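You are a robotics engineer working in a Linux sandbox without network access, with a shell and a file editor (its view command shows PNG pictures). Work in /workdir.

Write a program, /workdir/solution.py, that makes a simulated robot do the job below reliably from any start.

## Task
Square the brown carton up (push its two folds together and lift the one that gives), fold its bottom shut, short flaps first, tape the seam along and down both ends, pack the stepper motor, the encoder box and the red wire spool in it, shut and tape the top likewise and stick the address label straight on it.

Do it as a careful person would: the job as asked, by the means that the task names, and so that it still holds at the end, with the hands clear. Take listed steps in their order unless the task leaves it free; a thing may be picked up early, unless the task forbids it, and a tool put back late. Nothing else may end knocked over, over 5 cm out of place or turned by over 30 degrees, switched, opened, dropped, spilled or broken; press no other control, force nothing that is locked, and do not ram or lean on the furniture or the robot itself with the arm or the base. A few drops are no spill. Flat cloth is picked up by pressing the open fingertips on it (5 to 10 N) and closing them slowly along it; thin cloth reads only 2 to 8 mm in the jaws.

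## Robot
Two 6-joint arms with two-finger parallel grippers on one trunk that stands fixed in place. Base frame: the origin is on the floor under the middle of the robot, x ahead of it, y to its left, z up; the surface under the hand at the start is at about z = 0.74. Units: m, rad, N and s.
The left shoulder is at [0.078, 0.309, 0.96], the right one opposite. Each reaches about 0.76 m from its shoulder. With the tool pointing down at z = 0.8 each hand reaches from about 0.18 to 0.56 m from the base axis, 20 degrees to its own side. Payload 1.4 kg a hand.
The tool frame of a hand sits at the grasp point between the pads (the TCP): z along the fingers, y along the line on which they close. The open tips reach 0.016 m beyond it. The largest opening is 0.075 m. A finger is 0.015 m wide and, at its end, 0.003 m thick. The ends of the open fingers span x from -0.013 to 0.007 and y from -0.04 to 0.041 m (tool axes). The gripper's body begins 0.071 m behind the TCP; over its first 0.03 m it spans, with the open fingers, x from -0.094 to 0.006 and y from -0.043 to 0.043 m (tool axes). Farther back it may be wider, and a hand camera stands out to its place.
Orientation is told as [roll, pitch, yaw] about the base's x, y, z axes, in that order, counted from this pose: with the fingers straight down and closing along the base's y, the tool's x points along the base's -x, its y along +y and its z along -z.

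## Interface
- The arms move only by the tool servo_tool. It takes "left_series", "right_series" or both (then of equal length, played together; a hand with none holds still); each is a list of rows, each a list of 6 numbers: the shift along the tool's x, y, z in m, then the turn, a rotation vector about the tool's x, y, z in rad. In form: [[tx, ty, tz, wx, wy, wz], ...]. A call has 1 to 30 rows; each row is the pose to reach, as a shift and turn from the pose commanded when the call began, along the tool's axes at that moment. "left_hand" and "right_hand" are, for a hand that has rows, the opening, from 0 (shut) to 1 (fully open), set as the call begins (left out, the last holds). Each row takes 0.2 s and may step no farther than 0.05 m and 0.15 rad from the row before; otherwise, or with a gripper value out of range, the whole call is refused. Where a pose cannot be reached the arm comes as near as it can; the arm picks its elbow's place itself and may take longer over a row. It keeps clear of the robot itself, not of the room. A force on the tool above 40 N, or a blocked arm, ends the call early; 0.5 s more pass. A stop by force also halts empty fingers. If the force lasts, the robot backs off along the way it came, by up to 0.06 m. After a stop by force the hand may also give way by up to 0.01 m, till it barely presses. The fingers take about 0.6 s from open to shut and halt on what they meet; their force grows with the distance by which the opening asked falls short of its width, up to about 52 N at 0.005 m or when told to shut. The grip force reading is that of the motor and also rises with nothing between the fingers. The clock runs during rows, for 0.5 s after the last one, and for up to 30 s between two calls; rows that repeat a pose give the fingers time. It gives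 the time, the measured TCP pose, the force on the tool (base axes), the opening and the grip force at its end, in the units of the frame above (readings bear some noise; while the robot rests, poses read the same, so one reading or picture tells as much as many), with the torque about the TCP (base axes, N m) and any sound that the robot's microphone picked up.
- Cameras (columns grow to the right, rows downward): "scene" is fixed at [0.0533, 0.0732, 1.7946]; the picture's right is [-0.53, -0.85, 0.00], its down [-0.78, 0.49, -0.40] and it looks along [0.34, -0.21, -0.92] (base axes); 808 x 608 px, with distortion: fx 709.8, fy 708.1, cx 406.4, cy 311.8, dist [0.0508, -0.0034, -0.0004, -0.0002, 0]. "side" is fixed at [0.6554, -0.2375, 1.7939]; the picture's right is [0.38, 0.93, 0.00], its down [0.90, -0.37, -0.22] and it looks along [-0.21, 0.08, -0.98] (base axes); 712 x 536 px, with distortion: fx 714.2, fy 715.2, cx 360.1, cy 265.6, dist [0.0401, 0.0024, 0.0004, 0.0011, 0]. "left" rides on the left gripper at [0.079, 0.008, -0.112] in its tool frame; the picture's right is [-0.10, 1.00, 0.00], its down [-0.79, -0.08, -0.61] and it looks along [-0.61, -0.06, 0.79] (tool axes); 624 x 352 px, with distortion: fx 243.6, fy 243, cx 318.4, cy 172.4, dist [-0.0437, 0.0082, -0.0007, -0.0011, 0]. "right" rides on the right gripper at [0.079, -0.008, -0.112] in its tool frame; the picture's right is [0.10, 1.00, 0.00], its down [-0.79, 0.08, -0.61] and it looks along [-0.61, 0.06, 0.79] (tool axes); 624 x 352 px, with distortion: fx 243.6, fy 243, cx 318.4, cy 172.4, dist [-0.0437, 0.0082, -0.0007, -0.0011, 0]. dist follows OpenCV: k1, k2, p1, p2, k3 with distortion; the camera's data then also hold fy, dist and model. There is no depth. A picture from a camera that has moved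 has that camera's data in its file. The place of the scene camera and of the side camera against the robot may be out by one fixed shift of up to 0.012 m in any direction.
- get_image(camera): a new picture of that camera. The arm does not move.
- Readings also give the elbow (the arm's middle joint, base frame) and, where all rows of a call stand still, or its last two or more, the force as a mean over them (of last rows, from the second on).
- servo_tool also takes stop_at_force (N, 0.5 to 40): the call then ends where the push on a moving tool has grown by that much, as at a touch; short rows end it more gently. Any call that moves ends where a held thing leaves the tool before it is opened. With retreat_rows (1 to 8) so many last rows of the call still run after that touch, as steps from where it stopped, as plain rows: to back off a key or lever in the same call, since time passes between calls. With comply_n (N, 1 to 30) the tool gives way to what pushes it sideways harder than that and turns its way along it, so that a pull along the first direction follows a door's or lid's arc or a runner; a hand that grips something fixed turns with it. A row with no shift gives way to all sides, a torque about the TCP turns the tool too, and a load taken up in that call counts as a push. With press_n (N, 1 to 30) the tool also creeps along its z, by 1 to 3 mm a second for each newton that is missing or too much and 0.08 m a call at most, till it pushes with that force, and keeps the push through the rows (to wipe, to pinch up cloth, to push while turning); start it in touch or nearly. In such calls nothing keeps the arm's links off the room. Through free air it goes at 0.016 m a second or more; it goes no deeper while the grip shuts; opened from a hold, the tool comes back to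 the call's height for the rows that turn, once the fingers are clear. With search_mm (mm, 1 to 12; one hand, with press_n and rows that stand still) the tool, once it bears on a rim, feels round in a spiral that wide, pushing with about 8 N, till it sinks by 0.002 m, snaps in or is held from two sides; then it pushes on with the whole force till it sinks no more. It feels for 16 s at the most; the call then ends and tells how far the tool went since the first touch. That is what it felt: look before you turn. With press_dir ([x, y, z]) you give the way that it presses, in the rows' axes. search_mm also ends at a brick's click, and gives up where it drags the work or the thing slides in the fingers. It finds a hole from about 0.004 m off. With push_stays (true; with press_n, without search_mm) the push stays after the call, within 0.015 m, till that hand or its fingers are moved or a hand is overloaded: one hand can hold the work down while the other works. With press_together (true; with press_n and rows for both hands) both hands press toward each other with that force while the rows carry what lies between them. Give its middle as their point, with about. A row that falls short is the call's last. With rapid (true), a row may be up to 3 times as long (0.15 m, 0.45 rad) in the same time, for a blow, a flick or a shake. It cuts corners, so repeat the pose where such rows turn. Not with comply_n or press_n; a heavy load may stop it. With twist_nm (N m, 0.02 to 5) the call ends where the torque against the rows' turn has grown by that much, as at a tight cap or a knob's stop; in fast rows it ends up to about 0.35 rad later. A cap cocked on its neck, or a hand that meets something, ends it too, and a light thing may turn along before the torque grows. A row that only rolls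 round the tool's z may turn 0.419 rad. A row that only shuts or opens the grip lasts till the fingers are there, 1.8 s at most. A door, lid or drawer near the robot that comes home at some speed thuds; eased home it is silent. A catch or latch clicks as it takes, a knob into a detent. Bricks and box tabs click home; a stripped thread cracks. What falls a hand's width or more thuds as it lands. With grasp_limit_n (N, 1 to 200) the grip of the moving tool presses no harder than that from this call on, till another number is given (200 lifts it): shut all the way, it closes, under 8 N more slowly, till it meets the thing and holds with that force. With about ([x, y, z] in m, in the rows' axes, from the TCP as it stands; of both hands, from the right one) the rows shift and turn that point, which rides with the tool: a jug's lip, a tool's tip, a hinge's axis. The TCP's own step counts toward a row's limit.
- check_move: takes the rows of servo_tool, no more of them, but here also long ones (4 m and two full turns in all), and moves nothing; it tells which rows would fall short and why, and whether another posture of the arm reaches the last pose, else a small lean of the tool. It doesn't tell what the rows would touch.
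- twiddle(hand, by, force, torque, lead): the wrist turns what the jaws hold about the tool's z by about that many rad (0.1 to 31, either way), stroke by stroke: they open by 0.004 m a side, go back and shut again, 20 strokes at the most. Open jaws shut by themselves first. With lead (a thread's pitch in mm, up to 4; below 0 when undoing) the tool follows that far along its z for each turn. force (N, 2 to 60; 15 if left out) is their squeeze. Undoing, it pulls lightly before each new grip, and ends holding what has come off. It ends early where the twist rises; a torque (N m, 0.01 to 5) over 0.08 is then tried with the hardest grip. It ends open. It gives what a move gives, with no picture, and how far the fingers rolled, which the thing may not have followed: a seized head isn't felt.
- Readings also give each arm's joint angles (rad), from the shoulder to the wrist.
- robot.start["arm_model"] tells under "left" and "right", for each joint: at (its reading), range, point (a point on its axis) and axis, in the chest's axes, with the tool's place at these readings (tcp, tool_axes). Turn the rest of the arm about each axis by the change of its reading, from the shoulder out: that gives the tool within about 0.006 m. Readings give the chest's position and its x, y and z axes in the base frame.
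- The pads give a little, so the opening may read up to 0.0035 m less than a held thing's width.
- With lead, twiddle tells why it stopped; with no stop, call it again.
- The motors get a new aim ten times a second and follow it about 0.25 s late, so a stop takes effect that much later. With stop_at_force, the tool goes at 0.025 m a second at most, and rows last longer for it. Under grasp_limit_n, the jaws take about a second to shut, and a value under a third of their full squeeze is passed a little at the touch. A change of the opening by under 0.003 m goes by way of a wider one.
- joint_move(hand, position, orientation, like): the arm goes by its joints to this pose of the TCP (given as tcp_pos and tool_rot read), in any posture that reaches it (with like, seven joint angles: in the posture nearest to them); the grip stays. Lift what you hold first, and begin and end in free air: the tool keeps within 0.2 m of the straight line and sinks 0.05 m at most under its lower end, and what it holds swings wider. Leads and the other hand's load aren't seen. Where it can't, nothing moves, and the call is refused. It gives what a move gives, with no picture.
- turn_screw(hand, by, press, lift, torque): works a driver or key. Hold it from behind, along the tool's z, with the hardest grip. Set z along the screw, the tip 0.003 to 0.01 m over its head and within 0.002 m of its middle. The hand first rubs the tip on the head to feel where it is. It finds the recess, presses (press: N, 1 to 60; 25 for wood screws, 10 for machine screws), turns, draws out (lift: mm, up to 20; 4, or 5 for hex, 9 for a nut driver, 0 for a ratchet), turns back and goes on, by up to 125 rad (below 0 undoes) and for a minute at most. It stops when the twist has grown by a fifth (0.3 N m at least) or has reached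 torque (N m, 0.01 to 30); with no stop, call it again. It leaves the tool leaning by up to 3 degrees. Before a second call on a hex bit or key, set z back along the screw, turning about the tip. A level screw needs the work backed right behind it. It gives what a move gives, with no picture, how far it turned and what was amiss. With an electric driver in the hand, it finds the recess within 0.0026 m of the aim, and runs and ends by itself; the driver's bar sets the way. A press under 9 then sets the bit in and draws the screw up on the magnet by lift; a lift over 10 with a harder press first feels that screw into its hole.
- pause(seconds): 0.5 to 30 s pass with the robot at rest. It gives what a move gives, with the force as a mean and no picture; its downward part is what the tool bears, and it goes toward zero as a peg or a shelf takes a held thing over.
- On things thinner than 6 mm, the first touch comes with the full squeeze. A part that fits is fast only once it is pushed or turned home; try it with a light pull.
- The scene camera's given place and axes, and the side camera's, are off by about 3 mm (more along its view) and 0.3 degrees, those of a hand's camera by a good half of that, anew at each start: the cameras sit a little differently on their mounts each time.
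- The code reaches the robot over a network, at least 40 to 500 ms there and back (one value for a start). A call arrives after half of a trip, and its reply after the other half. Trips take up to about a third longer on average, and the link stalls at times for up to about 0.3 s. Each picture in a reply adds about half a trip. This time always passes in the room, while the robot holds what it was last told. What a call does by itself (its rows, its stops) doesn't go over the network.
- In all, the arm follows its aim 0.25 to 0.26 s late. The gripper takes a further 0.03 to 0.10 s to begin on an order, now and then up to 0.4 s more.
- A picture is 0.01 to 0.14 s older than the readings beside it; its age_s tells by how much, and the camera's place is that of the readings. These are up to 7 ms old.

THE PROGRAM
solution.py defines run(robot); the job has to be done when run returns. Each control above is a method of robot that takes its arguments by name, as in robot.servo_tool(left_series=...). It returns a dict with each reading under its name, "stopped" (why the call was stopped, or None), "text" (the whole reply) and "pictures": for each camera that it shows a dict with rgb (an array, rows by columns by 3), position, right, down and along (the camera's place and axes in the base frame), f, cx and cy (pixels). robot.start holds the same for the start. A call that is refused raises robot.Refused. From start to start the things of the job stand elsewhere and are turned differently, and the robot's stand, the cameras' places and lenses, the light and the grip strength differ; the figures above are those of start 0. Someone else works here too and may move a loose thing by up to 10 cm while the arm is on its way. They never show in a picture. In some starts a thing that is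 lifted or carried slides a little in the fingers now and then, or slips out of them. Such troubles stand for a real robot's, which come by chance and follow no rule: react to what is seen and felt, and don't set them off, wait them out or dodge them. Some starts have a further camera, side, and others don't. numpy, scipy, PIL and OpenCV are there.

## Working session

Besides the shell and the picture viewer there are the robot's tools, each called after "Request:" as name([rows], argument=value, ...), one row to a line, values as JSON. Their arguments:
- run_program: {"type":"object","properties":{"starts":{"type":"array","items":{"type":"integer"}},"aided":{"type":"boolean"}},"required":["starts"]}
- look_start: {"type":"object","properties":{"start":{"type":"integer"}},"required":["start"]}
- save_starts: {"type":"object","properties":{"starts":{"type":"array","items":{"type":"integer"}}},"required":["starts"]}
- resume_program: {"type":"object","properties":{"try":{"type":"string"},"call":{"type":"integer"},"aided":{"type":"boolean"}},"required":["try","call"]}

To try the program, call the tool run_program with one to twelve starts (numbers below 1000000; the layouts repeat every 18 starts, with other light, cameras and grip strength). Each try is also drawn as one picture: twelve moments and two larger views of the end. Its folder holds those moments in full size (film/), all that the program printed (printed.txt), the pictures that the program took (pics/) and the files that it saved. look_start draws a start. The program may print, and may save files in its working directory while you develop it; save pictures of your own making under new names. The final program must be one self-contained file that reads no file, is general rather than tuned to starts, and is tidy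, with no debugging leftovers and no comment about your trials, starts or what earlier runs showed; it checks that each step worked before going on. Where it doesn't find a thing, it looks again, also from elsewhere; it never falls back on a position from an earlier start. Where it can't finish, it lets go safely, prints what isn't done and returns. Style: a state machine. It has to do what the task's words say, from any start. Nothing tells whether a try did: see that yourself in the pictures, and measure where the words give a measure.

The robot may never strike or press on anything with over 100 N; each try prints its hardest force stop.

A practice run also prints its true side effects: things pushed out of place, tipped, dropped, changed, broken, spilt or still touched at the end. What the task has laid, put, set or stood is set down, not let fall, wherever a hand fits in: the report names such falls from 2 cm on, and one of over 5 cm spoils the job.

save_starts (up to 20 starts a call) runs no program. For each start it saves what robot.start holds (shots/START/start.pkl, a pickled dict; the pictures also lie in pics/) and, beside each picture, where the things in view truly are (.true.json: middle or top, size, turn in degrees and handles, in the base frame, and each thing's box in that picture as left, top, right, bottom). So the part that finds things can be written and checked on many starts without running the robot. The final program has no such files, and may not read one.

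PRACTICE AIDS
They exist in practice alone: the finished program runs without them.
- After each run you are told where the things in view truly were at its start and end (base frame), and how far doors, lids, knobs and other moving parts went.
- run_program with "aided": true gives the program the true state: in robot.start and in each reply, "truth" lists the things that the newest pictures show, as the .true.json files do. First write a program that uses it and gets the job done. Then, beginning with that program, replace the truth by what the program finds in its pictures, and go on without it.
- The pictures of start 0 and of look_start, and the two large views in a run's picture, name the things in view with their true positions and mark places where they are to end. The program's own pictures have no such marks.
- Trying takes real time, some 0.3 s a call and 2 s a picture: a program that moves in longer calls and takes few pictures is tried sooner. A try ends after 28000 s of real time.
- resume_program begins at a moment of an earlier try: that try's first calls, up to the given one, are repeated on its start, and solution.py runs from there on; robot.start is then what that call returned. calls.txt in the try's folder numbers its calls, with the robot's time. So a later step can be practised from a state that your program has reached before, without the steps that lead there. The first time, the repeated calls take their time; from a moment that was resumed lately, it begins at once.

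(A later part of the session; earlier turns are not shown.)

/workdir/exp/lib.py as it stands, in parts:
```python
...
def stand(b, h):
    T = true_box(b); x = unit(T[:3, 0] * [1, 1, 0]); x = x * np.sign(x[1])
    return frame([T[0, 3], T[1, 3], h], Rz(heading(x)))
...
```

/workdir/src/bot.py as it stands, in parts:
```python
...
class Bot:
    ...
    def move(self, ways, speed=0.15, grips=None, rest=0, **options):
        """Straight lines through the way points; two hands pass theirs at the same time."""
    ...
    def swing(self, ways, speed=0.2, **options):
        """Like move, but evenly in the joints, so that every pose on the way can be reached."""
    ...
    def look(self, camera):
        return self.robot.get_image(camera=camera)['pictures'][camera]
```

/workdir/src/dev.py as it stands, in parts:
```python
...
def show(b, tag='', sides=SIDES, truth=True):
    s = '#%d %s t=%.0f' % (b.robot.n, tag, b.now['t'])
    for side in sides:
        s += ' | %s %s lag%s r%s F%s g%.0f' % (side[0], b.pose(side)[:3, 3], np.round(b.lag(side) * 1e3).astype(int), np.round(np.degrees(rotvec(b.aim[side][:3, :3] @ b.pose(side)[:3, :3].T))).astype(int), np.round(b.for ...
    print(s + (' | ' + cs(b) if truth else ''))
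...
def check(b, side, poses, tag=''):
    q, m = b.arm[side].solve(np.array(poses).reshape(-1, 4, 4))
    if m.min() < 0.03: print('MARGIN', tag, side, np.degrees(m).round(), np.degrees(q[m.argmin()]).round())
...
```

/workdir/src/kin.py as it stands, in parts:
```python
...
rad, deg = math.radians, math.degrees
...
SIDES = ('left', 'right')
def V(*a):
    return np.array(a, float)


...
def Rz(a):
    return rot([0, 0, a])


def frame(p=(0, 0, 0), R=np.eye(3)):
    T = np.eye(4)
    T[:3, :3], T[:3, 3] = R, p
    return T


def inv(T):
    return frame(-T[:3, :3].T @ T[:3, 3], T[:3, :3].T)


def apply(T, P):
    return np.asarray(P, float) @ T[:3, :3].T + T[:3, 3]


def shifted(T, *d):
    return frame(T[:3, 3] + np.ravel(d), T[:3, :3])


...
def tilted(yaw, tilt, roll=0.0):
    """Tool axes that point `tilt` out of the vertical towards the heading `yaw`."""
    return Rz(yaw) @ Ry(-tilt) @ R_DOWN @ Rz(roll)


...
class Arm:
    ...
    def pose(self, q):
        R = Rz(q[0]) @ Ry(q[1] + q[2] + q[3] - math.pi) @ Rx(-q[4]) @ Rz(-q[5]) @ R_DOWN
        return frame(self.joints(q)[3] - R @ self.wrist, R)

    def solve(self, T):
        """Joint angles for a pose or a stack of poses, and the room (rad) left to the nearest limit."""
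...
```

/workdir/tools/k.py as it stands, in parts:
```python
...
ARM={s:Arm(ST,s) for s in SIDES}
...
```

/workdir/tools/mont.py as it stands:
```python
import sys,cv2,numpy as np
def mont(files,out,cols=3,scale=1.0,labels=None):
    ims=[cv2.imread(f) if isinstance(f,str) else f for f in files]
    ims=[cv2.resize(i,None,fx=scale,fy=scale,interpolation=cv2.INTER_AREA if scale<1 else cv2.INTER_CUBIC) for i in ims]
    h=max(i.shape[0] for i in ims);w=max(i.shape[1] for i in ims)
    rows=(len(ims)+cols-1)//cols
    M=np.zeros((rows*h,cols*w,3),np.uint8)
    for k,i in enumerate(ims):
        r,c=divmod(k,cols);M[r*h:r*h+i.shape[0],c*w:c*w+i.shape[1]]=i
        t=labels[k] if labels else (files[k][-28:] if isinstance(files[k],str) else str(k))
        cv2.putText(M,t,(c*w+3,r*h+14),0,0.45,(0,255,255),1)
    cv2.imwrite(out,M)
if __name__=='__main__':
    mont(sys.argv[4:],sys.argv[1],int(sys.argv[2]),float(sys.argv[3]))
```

```bash
cd /workdir; cat src/kin.py src/bot.py
```

```text
import math
import numpy as np
import cv2
from scipy.spatial.distance import cdist
from scipy.spatial.transform import Rotation

rad, deg = math.radians, math.degrees
EX, EY, EZ = np.eye(3)
R_DOWN = np.diag([-1.0, 1.0, -1.0])
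SIDES = ('left', 'right')


def V(*a):
    return np.array(a, float)


def norm(v):
    return float(np.linalg.norm(v))


def unit(v):
    return np.asarray(v, float) / norm(v)


def wrap(a, period=2 * math.pi):
    return (a + period / 2) % period - period / 2


def rot(w):
    return cv2.Rodrigues(np.asarray(w, float))[0]


def rotvec(R):
    return Rotation.from_matrix(R).as_rotvec()


def Rx(a):
    return rot([a, 0, 0])


def Ry(a):
    return rot([0, a, 0])


def Rz(a):
    return rot([0, 0, a])


def frame(p=(0, 0, 0), R=np.eye(3)):
    T = np.eye(4)
    T[:3, :3], T[:3, 3] = R, p
    return T


def inv(T):
    return frame(-T[:3, :3].T @ T[:3, 3], T[:3, :3].T)


def apply(T, P):
    return np.asarray(P, float) @ T[:3, :3].T + T[:3, 3]


def shifted(T, *d):
    return frame(T[:3, 3] + np.ravel(d), T[:3, :3])


def heading(v):
    return math.atan2(v[1], v[0])


def level(a):
    return V(math.cos(a), math.sin(a), 0)


def axes_zy(z, y):
    z = unit(z)
    y = unit(y - z * (z @ y))
    return np.column_stack([np.cross(y, z), y, z])


def tilted(yaw, tilt, roll=0.0):
    """Tool axes that point `tilt` out of the vertical towards the heading `yaw`."""
    return Rz(yaw) @ Ry(-tilt) @ R_DOWN @ Rz(roll)


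def tip_at(p, R):
    return frame(np.asarray(p) - 0.016 * R[:, 2], R)


def between(A, B, t):
    w = rotvec(A[:3, :3].T @ B[:3, :3])
    return frame(A[:3, 3] + t * (B[:3, 3] - A[:3, 3]), A[:3, :3] @ rot(t * w))


def gap(A, B):
    return norm(A[:3, 3] - B[:3, 3]), norm(rotvec(A[:3, :3].T @ B[:3, :3]))


class Arm:
    """Closed-form kinematics of one arm: a turntable, three parallel hinges and a two-axis wrist."""
    JOINTS = [0, 1, 3, 4, 5, 6]

    def __init__(self, start, side):
        model = start['arm_model'][side]
        chest = frame(start['chest position'], np.array(start['chest axes']).T)
        mirror = math.copysign(1, model['axis'][0][2])
        self.sign = V(mirror, 1, 1, 1, mirror, mirror)
        q = self.angles(model['at'])
        pts = apply(chest, np.array(model['point'])[self.JOINTS])
        self.lo, self.hi = np.sort([self.angles(ends) for ends in np.array(model['range']).T], axis=0)
        self.base = V(pts[0, 0], pts[0, 1], pts[1, 2])
        flat = (pts - self.base) @ Rz(q[0])
        upper, fore = flat[2] - flat[1], flat[3] - flat[2]
        self.ahead, self.upper, self.fore = flat[1, 0], norm(upper), norm(fore)
        self.bend = math.atan2(fore[0], fore[2]) - q[1] - q[2]
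        self.drop = -(Ry(q[1:4].sum() - math.pi).T @ (flat[4] - flat[3]))[2]
        self.wrist = np.zeros(3)
        self.wrist = apply(inv(frame(apply(chest, model['tcp']), self.pose(q)[:3, :3])), self.joints(q)[3])

    def angles(self, readings):
        return self.sign * (np.array(readings)[self.JOINTS] - [0, 0, 0, 0, math.pi / 2, 0])

    def joints(self, q):
        """Shoulder, elbow, wrist hinge and wrist centre."""
        out, p = [], V(self.ahead, 0, 0)
        for length, a in ((0, 0), (self.upper, q[1]), (self.fore, q[1] + q[2] + self.bend), (self.drop, q[1] + q[2] + q[3])):
            p = p + length * V(math.sin(a), 0, math.cos(a))
            out.append(p)
        return np.array(out) @ Rz(q[0]).T + self.base

    def pose(self, q):
        R = Rz(q[0]) @ Ry(q[1] + q[2] + q[3] - math.pi) @ Rx(-q[4]) @ Rz(-q[5]) @ R_DOWN
        return frame(self.joints(q)[3] - R @ self.wrist, R)

    def solve(self, T):
        """Joint angles for a pose or a stack of poses, and the room (rad) left to the nearest limit."""
        T = np.asarray(T)
        R = T[..., :3, :3]
        w = T[..., :3, 3] + R @ self.wrist - self.base
        q1 = np.arctan2(w[..., 1], w[..., 0])
        out = np.stack([np.cos(q1), np.sin(q1), 0 * q1], -1)
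        side = np.stack([-np.sin(q1), np.cos(q1), 0 * q1], -1)
        lateral = np.einsum('...i,...ij->...j', side, R)
        q5 = -np.arcsin(np.clip(lateral[..., 2], -1, 1))
        q6 = np.arctan2(lateral[..., 0], lateral[..., 1])
        pitch = np.arctan2((out * R[..., 2]).sum(-1), R[..., 2, 2]) % (2 * math.pi)
        r = np.hypot(w[..., 0], w[..., 1]) - self.ahead - self.drop * np.sin(pitch)
        h = w[..., 2] - self.drop * np.cos(pitch)
        c = (r * r + h * h - self.upper ** 2 - self.fore ** 2) / (2 * self.upper * self.fore)
        elbow = np.arccos(np.clip(c, -1, 1))
        q2 = np.arctan2(r, h) - np.arctan2(self.fore * np.sin(elbow), self.upper + self.fore * np.cos(elbow))
        q3 = elbow - self.bend
        q = np.stack([q1, q2, q3, pitch - q2 - q3, q5, q6], -1)
        room = np.minimum(q - self.lo, self.hi - q).min(-1)
        return q, np.minimum(room, 4 * (0.97 - c))


class Trouble(Exception):
    """A step did not come off."""


class Bot:
    """Absolute poses on top of the relative servo_tool rows."""

    def __init__(self, robot):
        self.robot, self.now = robot, robot.start
        self.arm = {s: Arm(robot.start, s) for s in SIDES}
        self.aim = {s: self.pose(s) for s in SIDES}

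    def pose(self, side):
        R = Rotation.from_euler('xyz', self.now[side + '_tool_rot']).as_matrix() @ R_DOWN
        return frame(self.now[side + '_tcp_pos'], R)

    def angles(self, side):
        return self.arm[side].angles(self.now[side + '_joint angles'])

    def lag(self, side):
        return self.aim[side][:3, 3] - self.pose(side)[:3, 3]

    def force(self, side):
        return np.array(self.now[side + '_force'])

    def opening(self, side):
        return self.now[side + '_finger_gap']

    def play(self, rows, grips=None, **options):
        count = max(len(r) for r in rows.values())
        rows = {s: list(r) + [r[-1]] * (count - len(r)) for s, r in rows.items()}
        for k in range(0, count, 30):
            args = dict(options)
            for side, poses in rows.items():
                steps = [inv(self.aim[side]) @ T for T in poses[k:k + 30]]
                args[side + '_series'] = [[float(x) for x in (*D[:3, 3], *rotvec(D[:3, :3]))] for D in steps]
                if grips and side in grips:
                    args[side + '_hand'] = float(np.clip(grips[side] / 0.075, 0, 1))
            self.now = self.robot.servo_tool(**args)
            cut_short = self.now['stopped'] or 'out of reach' in self.now['text']
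            for side, poses in rows.items():
                self.aim[side] = self.pose(side) if cut_short else poses[k:k + 30][-1]
            if cut_short:
                return False
        return True

    def move(self, ways, speed=0.15, grips=None, rest=0, **options):
        """Straight lines through the way points; two hands pass theirs at the same time."""
        ways = {s: [w] if np.ndim(w) == 2 else list(w) for s, w in ways.items()}
        rows = {s: [self.aim[s]] for s in ways}
        step, turn = 0.2 * speed, min(0.14, 0.9 * speed)
        for k in range(max(len(w) for w in ways.values())):
            legs = {s: (rows[s][-1], w[min(k, len(w) - 1)]) for s, w in ways.items()}
            count = max(max(d / step, a / turn) for d, a in (gap(*leg) for leg in legs.values()))
            count = max(1, math.ceil(count - 1e-6))
            for s, (A, B) in legs.items():
                rows[s] += [between(A, B, (i + 1) / count) for i in range(count)]
        return self.play({s: r[1:] + [r[-1]] * rest for s, r in rows.items()}, grips, **options)

    def swing(self, ways, speed=0.2, **options):
        """Like move, but evenly in the joints, so that every pose on the way can be reached."""
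        ways = {s: [w] if np.ndim(w) == 2 else list(w) for s, w in ways.items()}
        rows = {}
        for side, poses in ways.items():
            arm = self.arm[side]
            qs = arm.solve(np.array([self.aim[side]] + poses))[0]
            fine = [arm.pose(a + (b - a) * t) for a, b in zip(qs, qs[1:]) for t in np.linspace(0, 1, 41)[1:]]
            rows[side] = [self.aim[side]]
            for T, following in zip(fine, fine[1:]):
                d, a = gap(rows[side][-1], following)
                if d > 0.2 * speed or a > 0.135:
                    rows[side].append(T)
            rows[side] = rows[side][1:] + [poses[-1]]
        return self.play(rows, **options)

    def jump(self, side, T):
        """An absolute move by the joints, which also puts the book-keeping of the aim right."""
        angles = Rotation.from_matrix(T[:3, :3] @ R_DOWN).as_euler('xyz')
        self.now = self.robot.joint_move(hand=side, position=T[:3, 3].tolist(), orientation=angles.tolist())
        self.aim[side] = T

    def grip(self, grips, rows=4, **options):
        return self.play({s: [self.aim[s]] * rows for s in grips}, grips, **options)

    def look(self, camera):
        return self.robot.get_image(camera=camera)['pictures'][camera]
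```

```bash
cd /workdir; cat src/plan.py src/dev.py exp/lib.py
```

```text
# Hand as balls in the tool frame: x, y, z, radius, and the share of the opening by which the ball moves along y.
FINGER = [(-.004, .013, .003), (.004, .013, .003), (.003, -.002, .004), (-.016, -.002, .004), (0, -.022, .007),
          (-.03, -.02, .006), (-.004, -.045, .011), (-.03, -.045, .011), (-.06, -.045, .008), (-.085, -.052, .008)]
HAND = np.array([(x, s * r, z, r, s / 2) for x, z, r in FINGER for s in (-1, 1)]
                + [(x, y, -.071, .014, 0) for x in (-.083, -.045, -.005) for y in (-.032, 0, .032)]
                + [(-.044, 0, z, .032, 0) for z in (-.1, -.135, -.166)]
                + [(.025, 0, -.085, .008, 0), (.052, 0, -.1, .008, 0), (.085, 0, -.117, .022, 0)])
RADII = np.r_[HAND[:, 3], .036, .036, .04, .035, .035, .035, .04]
# The farther a ball lies from the fingertips, the more room it should keep.
ROOM = np.r_[np.clip(0.25 * np.hypot(HAND[:, 0], HAND[:, 2] - .016) - 0.002, 0, 0.02), [0.02] * 7]
TIPS = np.r_[HAND[:, 2] > -.01, [False] * 7]


def box(T, *half):
    return inv(T), V(*half)


def balls(arm, poses, q, opening):
    """Centres of the balls of hand, wrist and forearm for a stack of poses with their joint angles."""
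    local = HAND[:, :3] + np.outer(HAND[:, 4] * opening, EY)
    hand = np.einsum('nij,mj->nmi', poses[:, :3, :3], local) + poses[:, None, :3, 3]
    out = np.stack([np.cos(q[:, 0]), np.sin(q[:, 0]), 0 * q[:, 0]], -1)

    def link(a):
        return out * np.sin(a)[:, None] + EZ * np.cos(a)[:, None]
    pitch = q[:, 1:4].sum(1)
    wrist = poses[:, :3, 3] + poses[:, :3, :3] @ arm.wrist
    hinge = wrist - arm.drop * link(pitch)
    motor, fore = link(pitch - math.pi / 2), link(q[:, 1] + q[:, 2])
    rest = [wrist + .03 * motor, wrist + .06 * motor] + [hinge - d * fore for d in (0, .06, .12, .18, .24)]
    return np.concatenate([hand, np.stack(rest, 1)], 1)


def body(arm, T, opening):
    """An arm in this pose as an obstacle."""
    return balls(arm, T[None], arm.solve(T[None])[0], opening)[0], RADII


def distances(points, boxes):
    least = np.full(points.shape[:-1], 1.0)
    for where, size in boxes:
        if where.shape == (4, 4):
            d = np.abs(apply(where, points)) - size
            least = np.minimum(least, np.linalg.norm(np.maximum(d, 0), axis=-1) + np.minimum(d.max(-1), 0))
        else:
            least = np.minimum(least, (cdist(points.reshape(-1, 3), where) - size).min(1).reshape(least.shape))
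    return least


def rate(arm, poses, opening, boxes, touching=True):
    """Joint angles and a mark for each pose: 1 is ample room in the joints and round the hand, 0 is none."""
    poses = np.asarray(poses).reshape(-1, 4, 4)
    q, room = arm.solve(poses)
    mark = np.minimum(room / 0.3, 1)
    ok = mark > -0.5
    if ok.any() and boxes:
        free = (distances(balls(arm, poses[ok], q[ok], opening), boxes) - RADII) / np.maximum(ROOM, 0.002)
        mark[ok] = np.minimum(mark[ok], free[:, ~TIPS if touching else slice(None)].min(1))
    return q, mark


def orientations(yaws, tilts, rolls):
    return np.array([tilted(rad(y), rad(t), rad(r)) for y in yaws for t in tilts for r in rolls])


ANY_WAY = orientations(range(-180, 180, 15), range(10, 81, 10), range(-180, 180, 20))


def with_tip_at(point, Rs):
    poses = np.tile(np.eye(4), (len(Rs), 1, 1))
    poses[:, :3, :3], poses[:, :3, 3] = Rs, point - 0.016 * Rs[:, :, 2]
    return poses


def best_chain(arm, stations, opening, keep=250):
    """One pose from each station (poses, boxes), so that all are well marked and the joints move little."""
    cost, chains, before = None, None, None
    for poses, boxes in stations:
        q, mark = rate(arm, poses, opening, boxes)
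        own = 3 * (1 - mark) ** 2
        if before is None:
            top = np.argsort(own, kind='stable')[:max(keep, np.sum(mark > 0.6))]
            cost, chains = own[top], [[(poses[i], mark[i])] for i in top]
        else:
            top = np.argsort(own, kind='stable')[:max(keep, np.sum(mark > 0.6))]
            total = cost[:, None] + ((before[:, None] - q[top]) ** 2).sum(-1)
            pick = total.argmin(0)
            cost, chains = total.min(0) + own[top], [chains[j] + [(poses[i], mark[i])] for i, j in zip(top, pick)]
        before = q[top]
    chain = chains[int(cost.argmin())]
    return [T for T, _ in chain], min(m for _, m in chain)


import os, sys, time, pickle, glob
np.set_printoptions(precision=3, suppress=True, linewidth=220)
FROM = None
class Rec:
    def __init__(self, robot):
        self.r = robot; self.start = robot.start; self.Refused = robot.Refused; self.n = 0; self.log = {}; self.bot = None; self.truth = {}; self.job = None
        self.take(robot.start)
    def take(self, r):
        self.fresh = {x['name'].replace('brown carton ', ''): x for x in r.get('truth') or []}
        self.truth.update(self.fresh)
    def __getattr__(self, k):
        f = getattr(self.r, k)
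        def g(**kw):
            self.snap(); r = f(**kw); self.n += 1; self.take(r)
            if r.get('stopped'): print('#%d STOPPED %s' % (self.n, r['stopped']))
            for line in r.get('text', '').split('\n'):
                if any(w in line for w in ('sound', 'short', 'heard')): print('#%d NOTE %s' % (self.n, line[:200]))
            return r
        return g
    def snap(self):
        self.log[self.n] = dict(cmd={s: T.copy() for s, T in self.bot.aim.items()}, last={k: v for k, v in self.bot.now.items() if k != 'pictures'}, truth=dict(self.truth), extra=pickle.dumps(getattr(self.bot, 'extra', {})))
    def save(self):
        self.snap(); pickle.dump((self.log, self.start0), open('state.pkl', 'wb'))
def begin(robot, frm=None):
    rec = Rec(robot); rec.start0 = {k: v for k, v in robot.start.items() if k != 'pictures'}
    if frm:
        log, rec.start0 = pickle.load(open(glob.glob('/workdir/runs/%03d_*/state.pkl' % frm[0])[0], 'rb'))
        rec.start = dict(rec.start0); rec.start.update(log[frm[1]]['last']); rec.n = frm[1]
        rec.log = {k: v for k, v in log.items() if k <= frm[1]}
        rec.truth = {**log[frm[1]].get('truth', {}), **rec.truth}
    b = Bot(rec); rec.bot = b; b.extra = {}
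    if frm:
        b.aim = log[frm[1]]['cmd']; b.extra = pickle.loads(log[frm[1]].get('extra', pickle.dumps({})))
    return b
def cs(b):
    T = b.robot.fresh; s = ''
    c = T.get('brown carton')
    if c: s += 'C%s y%d t%d ' % (c['centre'], c['yaw'], c['tilt'])
    for n in sorted(T):
        if 'now' in T[n] and (n == 'right wall' or 'wall' not in n): s += ''.join(w[0] for w in n.split())[:2] + ':%d ' % T[n]['now']
    return s
def show(b, tag='', sides=SIDES, truth=True):
    s = '#%d %s t=%.0f' % (b.robot.n, tag, b.now['t'])
    for side in sides:
        s += ' | %s %s lag%s r%s F%s g%.0f' % (side[0], b.pose(side)[:3, 3], np.round(b.lag(side) * 1e3).astype(int), np.round(np.degrees(rotvec(b.aim[side][:3, :3] @ b.pose(side)[:3, :3].T))).astype(int), np.round(b.force(side)).astype(int), b.opening(side) * 1e3)
    print(s + (' | ' + cs(b) if truth else ''))
def true_box(b):
    """carton frame: x right wall -> left wall, y front -> back, z bottom -> top"""
    T = b.robot.truth
    f = np.array(T['brown carton']['centre']); B = np.array(T['right wall']['pivot']); z = -unit(T['right wall']['axis'])
    k = np.array(T['back wall']['centre'])
    x = f - B; x = x - z * (z @ x); y0 = unit(np.cross(z, x)); x = unit(x + y0 * 0.00175)
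    if 'left wall' in T: x = unit(np.array(T['left wall']['pivot']) - T['back wall']['pivot'])
    x = unit(x - z * (z @ x))
    return frame((f + k) / 2, np.column_stack([x, np.cross(z, x), z]))
def check(b, side, poses, tag=''):
    q, m = b.arm[side].solve(np.array(poses).reshape(-1, 4, 4))
    if m.min() < 0.03: print('MARGIN', tag, side, np.degrees(m).round(), np.degrees(q[m.argmin()]).round())
def run(robot):
    b = begin(robot, FROM); t0 = time.time()
    try: main(b)
    finally:
        b.robot.save(); print('real %.0f s' % (time.time() - t0))
import itertools
def box_path(T0, T1, n=8, extra=0.012):
    out = []
    for t in np.linspace(0, 1, n + 1):
        T = between(T0, T1, t)
        low = lambda M: M[2, 3] - np.abs(M[2, :3]) @ V(0.1135, 0.0835, 0.1255)
        if 0 < t < 1:
            T[2, 3] += (1 - t) * low(T0) + t * low(T1) - low(T) + extra
        out.append(T)
    return out
def side_grasp(b, side, path, mindown=0.3):
    T0 = path[0]; x = T0[:3, 0] * np.sign(T0[1, 0]) * (1 if side == 'left' else -1)
    f = unit(np.cross(x, EZ)) * (1 if side == 'left' else -1)
    best = None; P = np.array(path)
    for be, ph, ro in itertools.product((15, 25, 35, 45), range(-20, 161, 15), (0, 180)):
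        d = f * math.cos(rad(ph)) - EZ * math.sin(rad(ph))
        z = -x * math.cos(rad(be)) + d * math.sin(rad(be))
        if -z[2] < mindown: continue
        R = axes_zy(z, np.cross(x, d)) @ Rz(rad(ro))
        if R[:, 0] @ x < 0 or be <= 45:
            G = inv(T0) @ tip_at(T0[:3, 3] + x * 0.1135, R)
            m = b.arm[side].solve(P @ G)[1].min() - (0.2 if R[:, 0] @ x > 0 and be > 45 else 0)
            if best is None or m > best[0]: best = (m, G, be, ph, ro)
    print(side, 'grasp margin %.0f' % deg(best[0]), best[2:])
    return best[1], T0[:3, :3].T @ x
def carry(b, T0, T1, squeeze=0.018, opening=0.05, pics=True):
    path = box_path(T0, T1)
    G = {s: side_grasp(b, s, path) for s in SIDES}
    at = lambda s, T, d: T @ shifted(G[s][0], G[s][1] * d)
    b.swing({s: [shifted(at(s, T0, 0.03), 0, 0, 0.1), at(s, T0, 0.03)] for s in SIDES}, grips={s: opening for s in SIDES}); show(b, 'pre')
    b.move({s: at(s, T0, -squeeze) for s in SIDES}, 0.05); show(b, 'squeezed')
    if pics: b.look('scene')
    b.move({s: [at(s, T, -squeeze) for T in path[1:5]] for s in SIDES}, 0.1); show(b, 'half')
    if pics: b.look('scene')
    b.move({s: [at(s, T, -squeeze) for T in path[5:]] for s in SIDES}, 0.1); show(b, 'down')
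    if pics: b.look('scene')
    b.move({s: at(s, T1, 0.04) for s in SIDES}, 0.05); show(b, 'released')
    return G
def flap_tip(C, inward, half, a, rho=0.055, off=0.005):
    """C: centre of the rim (world), inward: unit vector"""
    return C - inward * half + rho * (inward * math.sin(a) + EZ * math.cos(a)) + off * (-inward * math.cos(a) + EZ * math.sin(a))
LONG, SHORT, FLAP, WALL = 0.11, 0.08, 0.08, 0.091
def flap_frame(S, k, a):
    """k: 0 left end, 1 far side, 2 right end, 3 near side (S: x to the left end, z up). x: outward normal, z: along the flap"""
    return S @ frame(R=Rz(-k * math.pi / 2)) @ frame([SHORT if k % 2 else LONG, 0, 0], Ry(-a))
def stand_boxes(S, angles):
    h = S[2, 3] - 0.74; out = [box(frame([0.5, -0.2, 0.69]), 1, 1, 0.05)]
    for k, a in enumerate(angles):
        w = LONG if k % 2 else SHORT
        out += [box(flap_frame(S, k, 0) @ frame([.002, 0, -h / 2]), .002, w, h / 2), box(flap_frame(S, k, a) @ frame([.002, 0, FLAP / 2]), .002, w, FLAP / 2)]
    return out
def half_space(S, side, gapw=0.012):
    return box(S @ frame([(-0.5 + gapw) * (1 if side == 'left' else -1), 0, 0]), 0.5, 1, 1)
def over_edge(F, along, Rs, reach=0.022):
    """Poses whose closed fingers bear on the outside of the flap F near its free edge."""
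    z = Rs[:, :, 2] @ F[:3, :3]
    flat = np.maximum(np.hypot(z[:, 0], z[:, 2]), 0.5)
    dip = np.arctan2(-z[:, 2], z[:, 0]) % (2 * math.pi)
    ok = (dip > rad(40)) & (dip < rad(235))
    d = np.minimum(dip, math.pi / 2)
    tips = np.stack([0.007 * np.sin(d) + reach * np.cos(d), along + 0 * d, FLAP + 0.007 * np.cos(d) - reach * np.sin(d)], -1)
    return with_tip_at(apply(F, tips[ok]), Rs[ok])
def fold_stroke(arm, S, side, k, along, angles, others, extra=None, both=True):
    st = []
    for a in angles:
        fl = list(others); fl[k] = rad(max(a, 0))
        if both: fl[(k + 2) % 4] = fl[k]
        F = flap_frame(S, k, fl[k])
        if a < 0: F = F @ frame([0.03, 0, 0.01])
        st.append((over_edge(F, along, ANY_WAY), stand_boxes(S, fl) + ([half_space(S, side)] if extra is None else extra(a))))
    return best_chain(arm, st, 0)
def describe(T):
    z = T[:3, 2]; y = heading(z); t = math.acos(-z[2]); r = rotvec(tilted(y, t).T @ T[:3, :3])[2]
    return '(%d %d %d)' % (deg(y), deg(t), deg(r))
def stand(b, h):
    T = true_box(b); x = unit(T[:3, 0] * [1, 1, 0]); x = x * np.sign(x[1])
    return frame([T[0, 3], T[1, 3], h], Rz(heading(x)))
def settle(b, goals, n=2):
    for _ in range(n):
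        b.move({s: shifted(b.aim[s], T[:3, 3] - b.pose(s)[:3, 3]) for s, T in goals.items()}, 0.1)
def rim_pose(S, side, y, t, yawoff, roll, g, d=0.027, dz=0.0, dx=0.0):
    """finger edge lying over the end rim; for the left hand it is the far (inner) finger"""
    sg = 1 if side == 'left' else -1
    R = S[:3, :3] @ tilted(math.pi * (sg > 0) + yawoff, t, roll)
    c = V(0.007, g / 2, 0.016 - d)
    return frame(apply(S, [sg * (0.113 + dx), y, dz]) - R @ c, R)
```

```bash
cd /workdir; cat exp/e14.py; cat exp/e11.py; cat mk.sh last.sh; ls runs/011_start10 runs/011_start10/*/ | head -40
```

```text
FROM=(14,75)
def main(b):
    A = b.aim['left']
    for g in (0.03, 0.02, 0.012):
        b.move({'left': A @ frame([0, (0.04 - g) / 2, 0])}, 0.1, grips={'left': g}, rest=2); show(b, 'g', ['left'])
    b.look('left')
    A = b.aim['left']; c = frame([0.007, 0.006, -0.011])
    for r in (15, 30):
        b.move({'left': A @ c @ frame(R=Rz(rad(-r))) @ inv(c)}, 0.1, rest=1); show(b, 'roll', ['left'])
    b.look('left'); b.look('scene')
    B = b.aim['left']
    b.move({'left': [shifted(B, 0, 0, 0.02), shifted(B @ frame([0, 0, -0.06]), 0, 0, 0.02)]}, 0.08, grips={'left': 0.03}, rest=1); show(b, 'out', ['left'])
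    R = b.aim['right']
    b.move({'right': [shifted(R, 0, 0, 0.03), shifted(R @ frame([0, 0, -0.06]), 0, 0, 0.03)]}, 0.08, rest=3); show(b, 'out', [])
    b.look('scene')
FROM=(11,65)
def main(b):
    S = stand(b, 0.911)
    an = (-30, 0, 20, 40, 60, 80, 95)
    P = {}
    for s, k in (('left', 3), ('right', 1)):
        P[s], m = fold_stroke(b.arm[s], S, s, k, -0.04, an, [1.25] * 4); print(s, m, ''.join(describe(T) for T in P[s]))
    b.swing({s: [shifted(b.aim[s], 0, 0, 0.04), shifted(P[s][0], -0.02, 0, 0.04), P[s][0]] for s in SIDES}); show(b, 'pre')
    for i in range(1, 7):
        b.move({s: P[s][i] for s in SIDES}, 0.1, rest=1); show(b, 'a%d' % an[i])
        if i in (2, 4): b.look('scene')
    b.move({s: shifted(P[s][-1], 0, 0, -0.02) for s in SIDES}, 0.1, rest=1); show(b, 'press')
    b.look('scene')
    b.move({s: P[s][::-1][:5] + [shifted(P[s][2], 0, 0, 0.03)] for s in SIDES}, 0.15, rest=1); show(b, 'free')
    b.look('scene'); b.look('side')
#!/bin/bash
cd /workdir; cat src/kin.py src/bot.py src/plan.py src/dev.py "$@" > solution.py; python3 -m py_compile solution.py && echo built
#!/bin/bash
# last.sh cols scale [pattern]: montage of the newest run's own pictures (those after a resume only)
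cd /workdir; date +%H:%M; d=$(ls -d runs/* | tail -1); echo $d; python3 tools/mont.py v/a.png ${1:-3} ${2:-0.7} $(ls $d/pics/*${3}*.png | grep -v 000_ | tail -n +2)
runs/011_start10:
calls.txt
film
film.png
pics
printed.txt
solution.py
state.pkl

runs/011_start10/film/:
00_57s.png
01_65s.png
02_65s.png
03_72s.png
04_77s.png
05_84s.png
06_84s.png
07_91s.png
08_104s.png
09_104s.png
10_104s.png
11_104s.png

runs/011_start10/pics/:
061_side.json
061_side.png
067_side.json
067_side.png
068_left.json
068_left.png
077_side.json
077_side.png
078_left.json
078_left.png
084_side.json
084_side.png
085_scene.json
085_scene.png
```

View /workdir/start0/pics/000_scene.png

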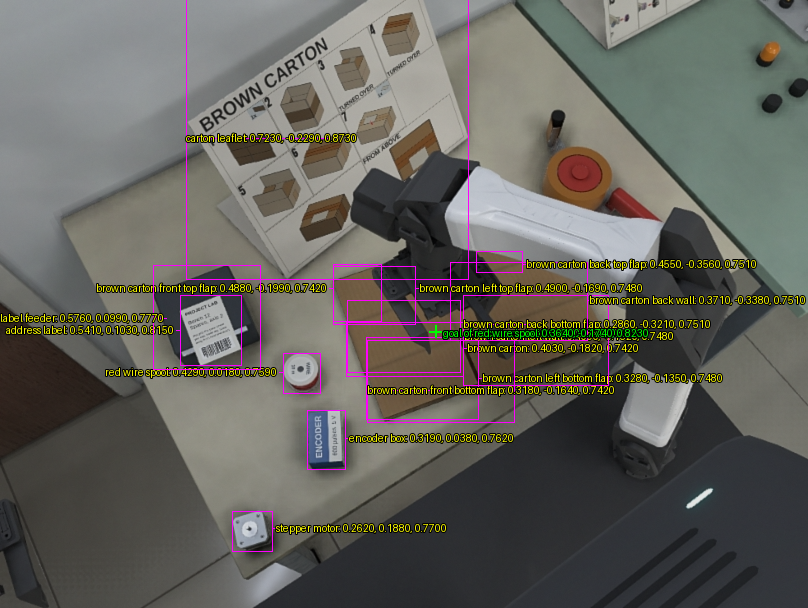

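```bash
cd /workdir; cat exp/e13.py; cat runs/014_start10/printed.txt | cut -c1-260; cat runs/015_start10/printed.txt | cut -c1-260; cat tools/k.py
```

```text
FROM=(11,65)
def main(b):
    S = stand(b, 0.911)
    L = lambda roll, g, dz, dx=0: rim_pose(S, 'left', 0.025, rad(63), rad(8), rad(roll), g, dz=dz, dx=dx)
    R = lambda dz, dx=0: rim_pose(S, 'right', -0.025, rad(60), rad(-20), 0, 0, dz=dz, dx=dx)
    print('outer finger', apply(inv(S) @ L(40, 0.04, 0), [0.007, -0.02, -0.011]), apply(inv(S) @ L(-40, 0.04, 0), [0.007, -0.02, -0.011]))
    ro = 40 if apply(inv(S) @ L(40, 0.04, 0), [0.007, -0.02, -0.011])[2] > 0 else -40
    check(b, 'left', [L(0, .075, .05, .04), L(0, .075, 0), L(ro, .04, 0)]); check(b, 'right', [R(.05, .04), R(0)])
    b.swing({'left': [shifted(b.aim['left'], 0, 0.05, 0), L(0, .075, .05, .05)], 'right': [shifted(b.aim['right'], 0, -0.03, 0), R(.05, .05)]}, grips={'left': 0.075})
    b.move({'left': [L(0, .075, .035), L(0, .075, -0.025)], 'right': [R(.035), R(-0.025)]}, 0.08, rest=1); show(b, 'pinned'); b.look('left'); b.look('scene')
    b.move({'left': L(ro / 2, .075, -0.025)}, 0.1); show(b, 'roll', ['left'])
    for r, g in ((0.75, 0.06), (1, 0.05), (1, 0.04)):
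        b.move({'left': L(ro * r, g, -0.025)}, 0.1, grips={'left': g}, rest=1); show(b, 'g', ['left'])
    b.look('left'); b.look('side')
    b.move({'left': [L(ro, .06, 0.0), L(ro, .06, 0.025, 0.05)]}, 0.1, grips={'left': 0.06}); show(b, 'out', ['left'])
    S = stand(b, 0.911); an = (-30, 15, 40, 60, 80, 95)
    PL, m = fold_stroke(b.arm['left'], S, 'left', 3, -0.03, an, [1.57, 0, 1.57, 0], lambda a: [body(b.arm['right'], b.pose('right'), 0)], False); print(m, ''.join(describe(T) for T in PL))
    b.swing({'left': [shifted(PL[0], -0.02, 0.03, 0.02), PL[0]]}, grips={'left': 0})
    b.move({'left': PL[1:] + [shifted(PL[-1], 0, 0, -0.025)]}, 0.08, rest=1); show(b, 'flat', ['left']); b.look('scene')
    b.move({'right': [R(0.01), R(0.04, 0.05), R(0.1, 0.05)]}); show(b, 'rout', [])
    S = stand(b, 0.911); an = (-30, 0, 20, 40, 60, 80, 95)
    PR, m = fold_stroke(b.arm['right'], S, 'right', 1, -0.04, an, [1.57, 0, 1.57, 1.57], lambda a: [body(b.arm['left'], b.pose('left'), 0)], False); print(m, ''.join(describe(T) for T in PR))
    b.swing({'right': [shifted(PR[0], 0, 0, 0.03), PR[0]]}, grips={'right': 0})
    b.move({'right': PR[1:4]}, 0.08, rest=1); show(b, 'far40', ['right'])
    b.move({'right': PR[4:] + [shifted(PR[-1], 0, 0, -0.025)]}, 0.08, rest=1); show(b, 'far flat'); b.look('scene')
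    b.move({'left': PL[::-1][:5] + [shifted(PL[1], 0, 0, 0.03)], 'right': PR[::-1][:5] + [shifted(PR[2], 0, 0, 0.03)]}, 0.15, rest=1); show(b, 'free', [])
    b.look('scene')
outer finger [ 0.12   0.057 -0.023] [0.097 0.054 0.023]
#67 pinned t=107 | l [ 0.438 -0.045  0.914] lag[-11   9 -27] r[4 5 1] F[-7  3  3] g75 | r [ 0.497 -0.241  0.909] lag[-14  -3 -23] r[-1  5 -1] F[0 1 5] g0 | C[0.392, -0.124, 0.866] y-99 t90 bb:0 fb:0 ft:0 lb:109 lt:1 rb:109 rt:0 rw:88 
#70 roll t=109 | l [ 0.44  -0.053  0.924] lag[ -9  12 -26] r[4 7 3] F[-3  1  3] g75 | C[0.397, -0.131, 0.87] y-97 t91 bb:0 fb:3 ft:0 lb:111 lt:1 rb:110 rt:0 rw:88 
#71 g t=110 | l [ 0.449 -0.056  0.929] lag[ -7  13 -29] r[4 7 3] F[-3  1  5] g60 | C[0.41, -0.132, 0.87] y-100 t91 bb:0 fb:8 ft:0 lb:109 lt:1 rb:109 rt:0 rw:89 
#72 g t=111 | l [ 0.454 -0.055  0.929] lag[ -4  12 -29] r[5 6 3] F[-3  0  4] g50 | C[0.427, -0.128, 0.866] y-107 t90 bb:0 fb:7 ft:0 lb:105 lt:1 rb:105 rt:0 rw:88 
#73 g t=113 | l [ 0.455 -0.053  0.925] lag[ -2  11 -28] r[4 4 3] F[-10   1   4] g40 | C[0.432, -0.127, 0.866] y-109 t90 bb:0 fb:7 ft:0 lb:106 lt:1 rb:105 rt:0 rw:88 
#76 out t=115 | l [0.453 0.005 0.946] lag[1 0 7] r[ 0 -1  0] F[ 4 -1 -2] g60 | C[0.425, -0.112, 0.866] y-111 t90 bb:0 bt:0 fb:0 lb:85 lt:1 rb:107 rt:0 rw:87 
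1.0 (-29 50 80)(-29 50 80)(-29 50 80)(-29 50 80)(-29 50 80)(-29 50 80)
#78 flat t=122 | l [ 0.478 -0.102  0.899] lag[ 2 -1 -1] r[0 0 0] F[ 0 -1  0] g0 | C[0.452, -0.173, 0.866] y-124 t90 bb:0 fb:1 ft:-1 lb:72 lt:1 rb:97 rt:0 rw:92 
#80 rout t=124 | C[0.43, -0.211, 0.866] y-123 t90 bb:0 fb:1 ft:0 lb:71 lt:1 rb:68 rt:0 rw:89 
1.0 (-29 50 -60)(-29 50 -60)(-29 50 -60)(-29 50 -60)(-29 50 -60)(-29 50 -60)(-29 50 -60)
#82 far40 t=129 | r [ 0.512 -0.328  0.991] lag[ -4  17 -17] r[3 3 2] F[ 3 -3  3] g0 | C[0.41, -0.195, 0.866] y-131 t90 bb:4 bt:0 fb:1 ft:0 lb:72 lt:1 rb:68 rw:91 
#83 far flat t=131 | l [ 0.479 -0.098  0.899] lag[ 0 -5  0] r[-1  0 -1] F[0 0 0] g0 | r [ 0.51  -0.327  0.988] lag[-26  32 -90] r[ 7 15  8] F[-4 -5 18] g0 | C[0.41, -0.191, 0.866] y-132 t90 bb:4 bt:0 fb:1 ft:0 lb:72 lt:1 rb:68 rw:90 
#85 free t=133 | C[0.411, -0.185, 0.866] y-129 t90 bb:0 bt:0 fb:1 ft:1 lb:72 lt:1 rb:67 rw:91 
real 45 s
#76 g t=115 | l [ 0.458 -0.053  0.923] lag[ -1  13 -29] r[5 5 3] F[-3 -1  4] g30 | C[0.435, -0.13, 0.866] y-107 t90 bb:0 fb:12 ft:-1 lb:106 lt:1 rb:105 rt:0 rw:88 
#77 g t=116 | l [ 0.461 -0.053  0.921] lag[  1  14 -30] r[5 5 4] F[-4  0  3] g21 | C[0.435, -0.131, 0.866] y-106 t90 bb:0 fb:18 ft:-1 lb:105 lt:1 rb:105 rt:0 rw:87 
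#78 g t=117 | l [ 0.457 -0.054  0.92 ] lag[  7  16 -31] r[6 5 5] F[-5  0  4] g14 | C[0.439, -0.135, 0.866] y-100 t90 bb:0 fb:22 ft:-1 lb:103 lt:1 rb:108 rt:0 rw:87 
#80 roll t=119 | l [ 0.453 -0.055  0.92 ] lag[ 14  18 -31] r[ 7 10  9] F[-8  4  4] g15 | C[0.433, -0.138, 0.868] y-100 t90 bb:0 fb:30 ft:0 lb:103 lt:1 rb:116 rt:0 rw:88 
#81 roll t=120 | l [ 0.456 -0.059  0.928] lag[ 13  22 -40] r[ 9 16 12] F[-9  5  6] g16 | C[0.431, -0.141, 0.874] y-102 t93 bb:0 fb:33 ft:0 lb:107 lt:1 rb:118 rt:0 rw:90 
#84 out t=123 | l [0.465 0.    0.939] lag[ 5 16 -4] r[3 4 4] F[-9 -3 -2] g29 | C[0.43, -0.073, 0.873] y-107 t90 bb:0 fb:40 ft:0 lb:102 lt:2 rb:105 rt:0 rw:87 
#85 out t=126 | C[0.439, -0.067, 0.887] y-101 t98 bb:0 fb:32 ft:0 lb:101 lt:1 rb:81 rt:0 rw:87 
real 25 s
import sys,pickle,os,json,glob
sys.path.insert(0,'/workdir/tools')
exec(open('/workdir/src/kin.py').read())
np.set_printoptions(precision=3,suppress=True,linewidth=200)
ST=pickle.load(open('/workdir/shots/10/start.pkl','rb'))
ARM={s:Arm(ST,s) for s in SIDES}
def rpy2R(a): return Rotation.from_euler('xyz', a).as_matrix() @ R_DOWN
exec(open('/workdir/src/plan.py').read())
```

```bash
cd /workdir; python3 tools/mont.py v/a.png 3 0.7 $(ls runs/014_start10/pics/*.png | grep -v 000_ | tail -n 6); ls runs/014_start10/pics/*.png | tail -6
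```

```text
runs/014_start10/pics/091_scene.png
runs/014_start10/pics/096_left.png
runs/014_start10/pics/098_side.png
runs/014_start10/pics/103_scene.png
runs/014_start10/pics/109_scene.png
runs/014_start10/pics/111_scene.png
```

View /workdir/v/a.png

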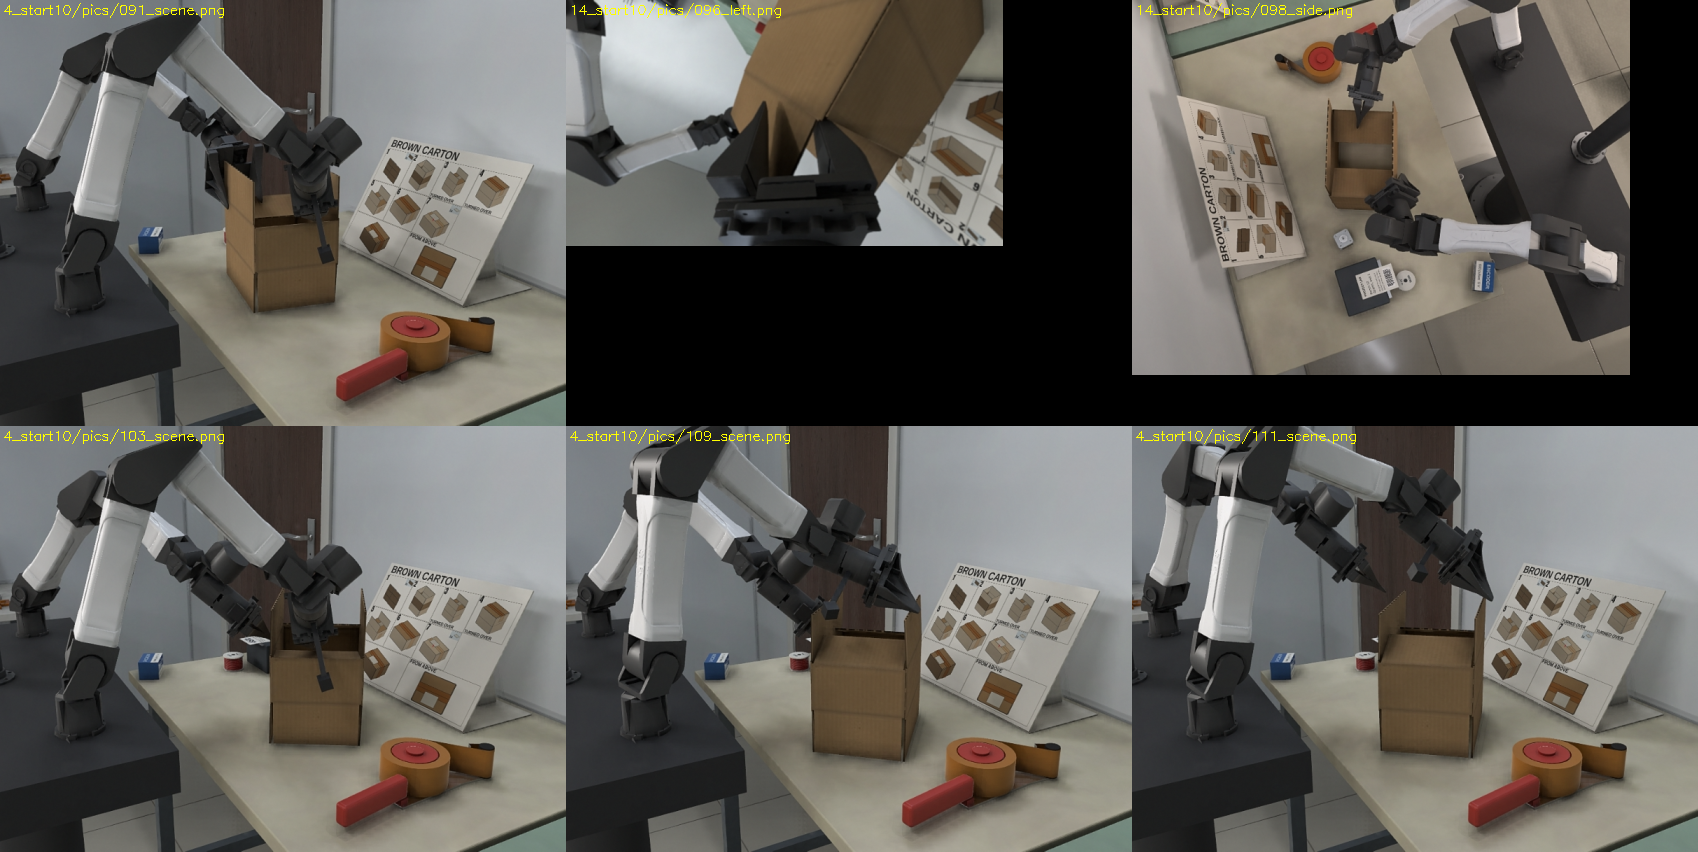

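```bash
cd /workdir; python3 - <<'E'
s=open('src/kin.py').read()
s=s.replace('''    JOINTS = [0, 1, 3, 4, 5, 6]
''','''    JOINTS = [0, 1, 3, 4, 5, 6]
    STIFFNESS = V(80, 80, 80, 10, 10, 10)
''')
s+='''
    def loaded(self, T, force, point=(0, 0, 0.016)):
        """The aim with which the soft arm stays at T while this point of the hand exerts `force`."""
        q = self.solve(T)[0]
        here = apply(self.pose(q), point)
        J = np.array([apply(self.pose(q + d), point) - here for d in 1e-4 * np.eye(6)]) / 1e-4
        return self.pose(q + J @ force / self.STIFFNESS)
'''
open('src/kin.py','w').write(s)
E
cat >> exp/lib.py <<'E'
def claw(S, side, psi, g, t=62, yawoff=0, y=0.035, d=0.025, dz=0.0, dx=0.0):
    sg = 1 if side == 'left' else -1
    R = S[:3, :3] @ tilted(math.pi * (sg > 0) - sg * rad(yawoff), rad(t), -sg * rad(psi))
    c = V(0.007, sg * (g / 2 + 0.005), 0.016 - d)
    return frame(apply(S, [sg * (0.113 + dx), y, dz]) - R @ c, R), c
E
cat > exp/e15.py <<'E'
FROM=(11,65)
def main(b):
    S = stand(b, 0.911)
    off = {'left': 0, 'right': -10}
    def at(psi, g, f=0, **k):
        out = {}
        for s in SIDES:
            T, c = claw(S, s, psi, g, yawoff=off[s], **k); out[s] = b.arm[s].loaded(T, V(0, 0, -f), c); check(b, s, [out[s]], 'claw')
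        return out
    for s in SIDES:
        T, c = claw(S, s, 45, .075, yawoff=off[s]); print(s, apply(inv(S) @ T, c), apply(inv(S) @ T, c * [1, -1, 1]), inv(S)[:3, :3] @ T[:3, 2], np.degrees(b.arm[s].solve(T)[0]))
    A, B = at(15, .075, dz=0.03, dx=0.05), at(15, .075, dz=0.02)
    b.swing({s: [shifted(b.aim[s], 0, 0.04 * (1 if s == 'left' else -1), 0), A[s]] for s in SIDES}, grips={s: .075 for s in SIDES})
    C = at(15, .075, 12)
    b.move({s: [B[s], C[s]] for s in SIDES}, 0.08, rest=1); show(b, 'pinned'); b.look('scene')
    for psi, g in ((35, .075), (45, .06), (55, .045), (65, .03), (70, .02)):
        b.move(at(psi, g, 12), 0.1, grips={s: g for s in SIDES}, rest=1); show(b, 'claw %d' % psi)
        if psi in (45, 70): b.look('scene')
    b.look('left')
    A, B = at(70, .06, 0, dz=0.003), at(70, .06, 0, dz=0.01, dx=0.06)
    b.move(A, 0.1, grips={s: .06 for s in SIDES}, rest=1); show(b, 'open')
    b.move(B, 0.1); show(b, 'out'); b.look('scene')
E
./mk.sh exp/lib.py exp/e15.py; python3 - <<'E'
exec(open('/workdir/tools/k.py').read()); exec(open('/workdir/exp/lib.py').read())
S=frame([.475,-.135,.911],Rz(rad(81)))
for s in SIDES:
  for off in (0,-10,10):
    T,c=claw(S,s,45,.075,yawoff=off); q,m=ARM[s].solve(T); print(s,off,apply(inv(S)@T,c),apply(inv(S)@T,c*[1,-1,1]),inv(S)[:3,:3]@T[:3,2],np.degrees(q).round(),deg(m), (ARM[s].loaded(T,V(0,0,-12),c)-T)[:3,3])
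E
```

```text
built
left 0 [0.113 0.035 0.   ] [0.085 0.095 0.053] [-0.883  0.    -0.469] [-27.  40.  77.  34.  57.  11.] 30.774243480721772 [-0.016  0.021 -0.061]
left -10 [0.113 0.035 0.   ] [0.075 0.089 0.053] [-0.87  -0.153 -0.469] [-28.  33.  89.  15.  51.  -4.] 37.1569680398704 [-0.023  0.023 -0.065]
left 10 [0.113 0.035 0.   ] [0.096 0.099 0.053] [-0.87   0.153 -0.469] [-26.  50.  58.  59.  61.  30.] 26.88541536314157 [-0.008  0.019 -0.058]
right 0 [-0.113  0.035  0.   ] [-0.085  0.095  0.053] [ 0.883  0.    -0.469] [ -8.  21. 103.  54. -62. -43.] 26.020300368697583 [-0.014 -0.013 -0.038]
right -10 [-0.113  0.035  0.   ] [-0.075  0.089  0.053] [ 0.87  -0.153 -0.469] [ -8.  13. 115.  32. -60. -22.] 28.014251682532723 [-0.02 -0.01 -0.04]
right 10 [-0.113  0.035  0.   ] [-0.096  0.099  0.053] [ 0.87   0.153 -0.469] [ -8.  30.  91.  75. -61. -63.] 13.235172502550906 [-0.007 -0.014 -0.038]
```

```bash
cd /workdir; sed -i "s/off = {'left': 0, 'right': -10}/off = {'left': -8, 'right': -8}/; s/b.move({s: \[B\[s\], C\[s\]\] for s in SIDES}/D = at(15, .075); b.move({s: [B[s], D[s], C[s]] for s in SIDES}/" exp/e15.py; sed -i '/T, c = claw(S, s, 45, .075, yawoff=off\[s\]); print/d' exp/e15.py; python3 - <<'E'
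s=open('/workdir/exp/e15.py').read().replace("    for s in SIDES:\n    A, B = at(15","    A, B = at(15")
open('/workdir/exp/e15.py','w').write(s)
E
./mk.sh exp/lib.py exp/e15.py
```

```text
built
```

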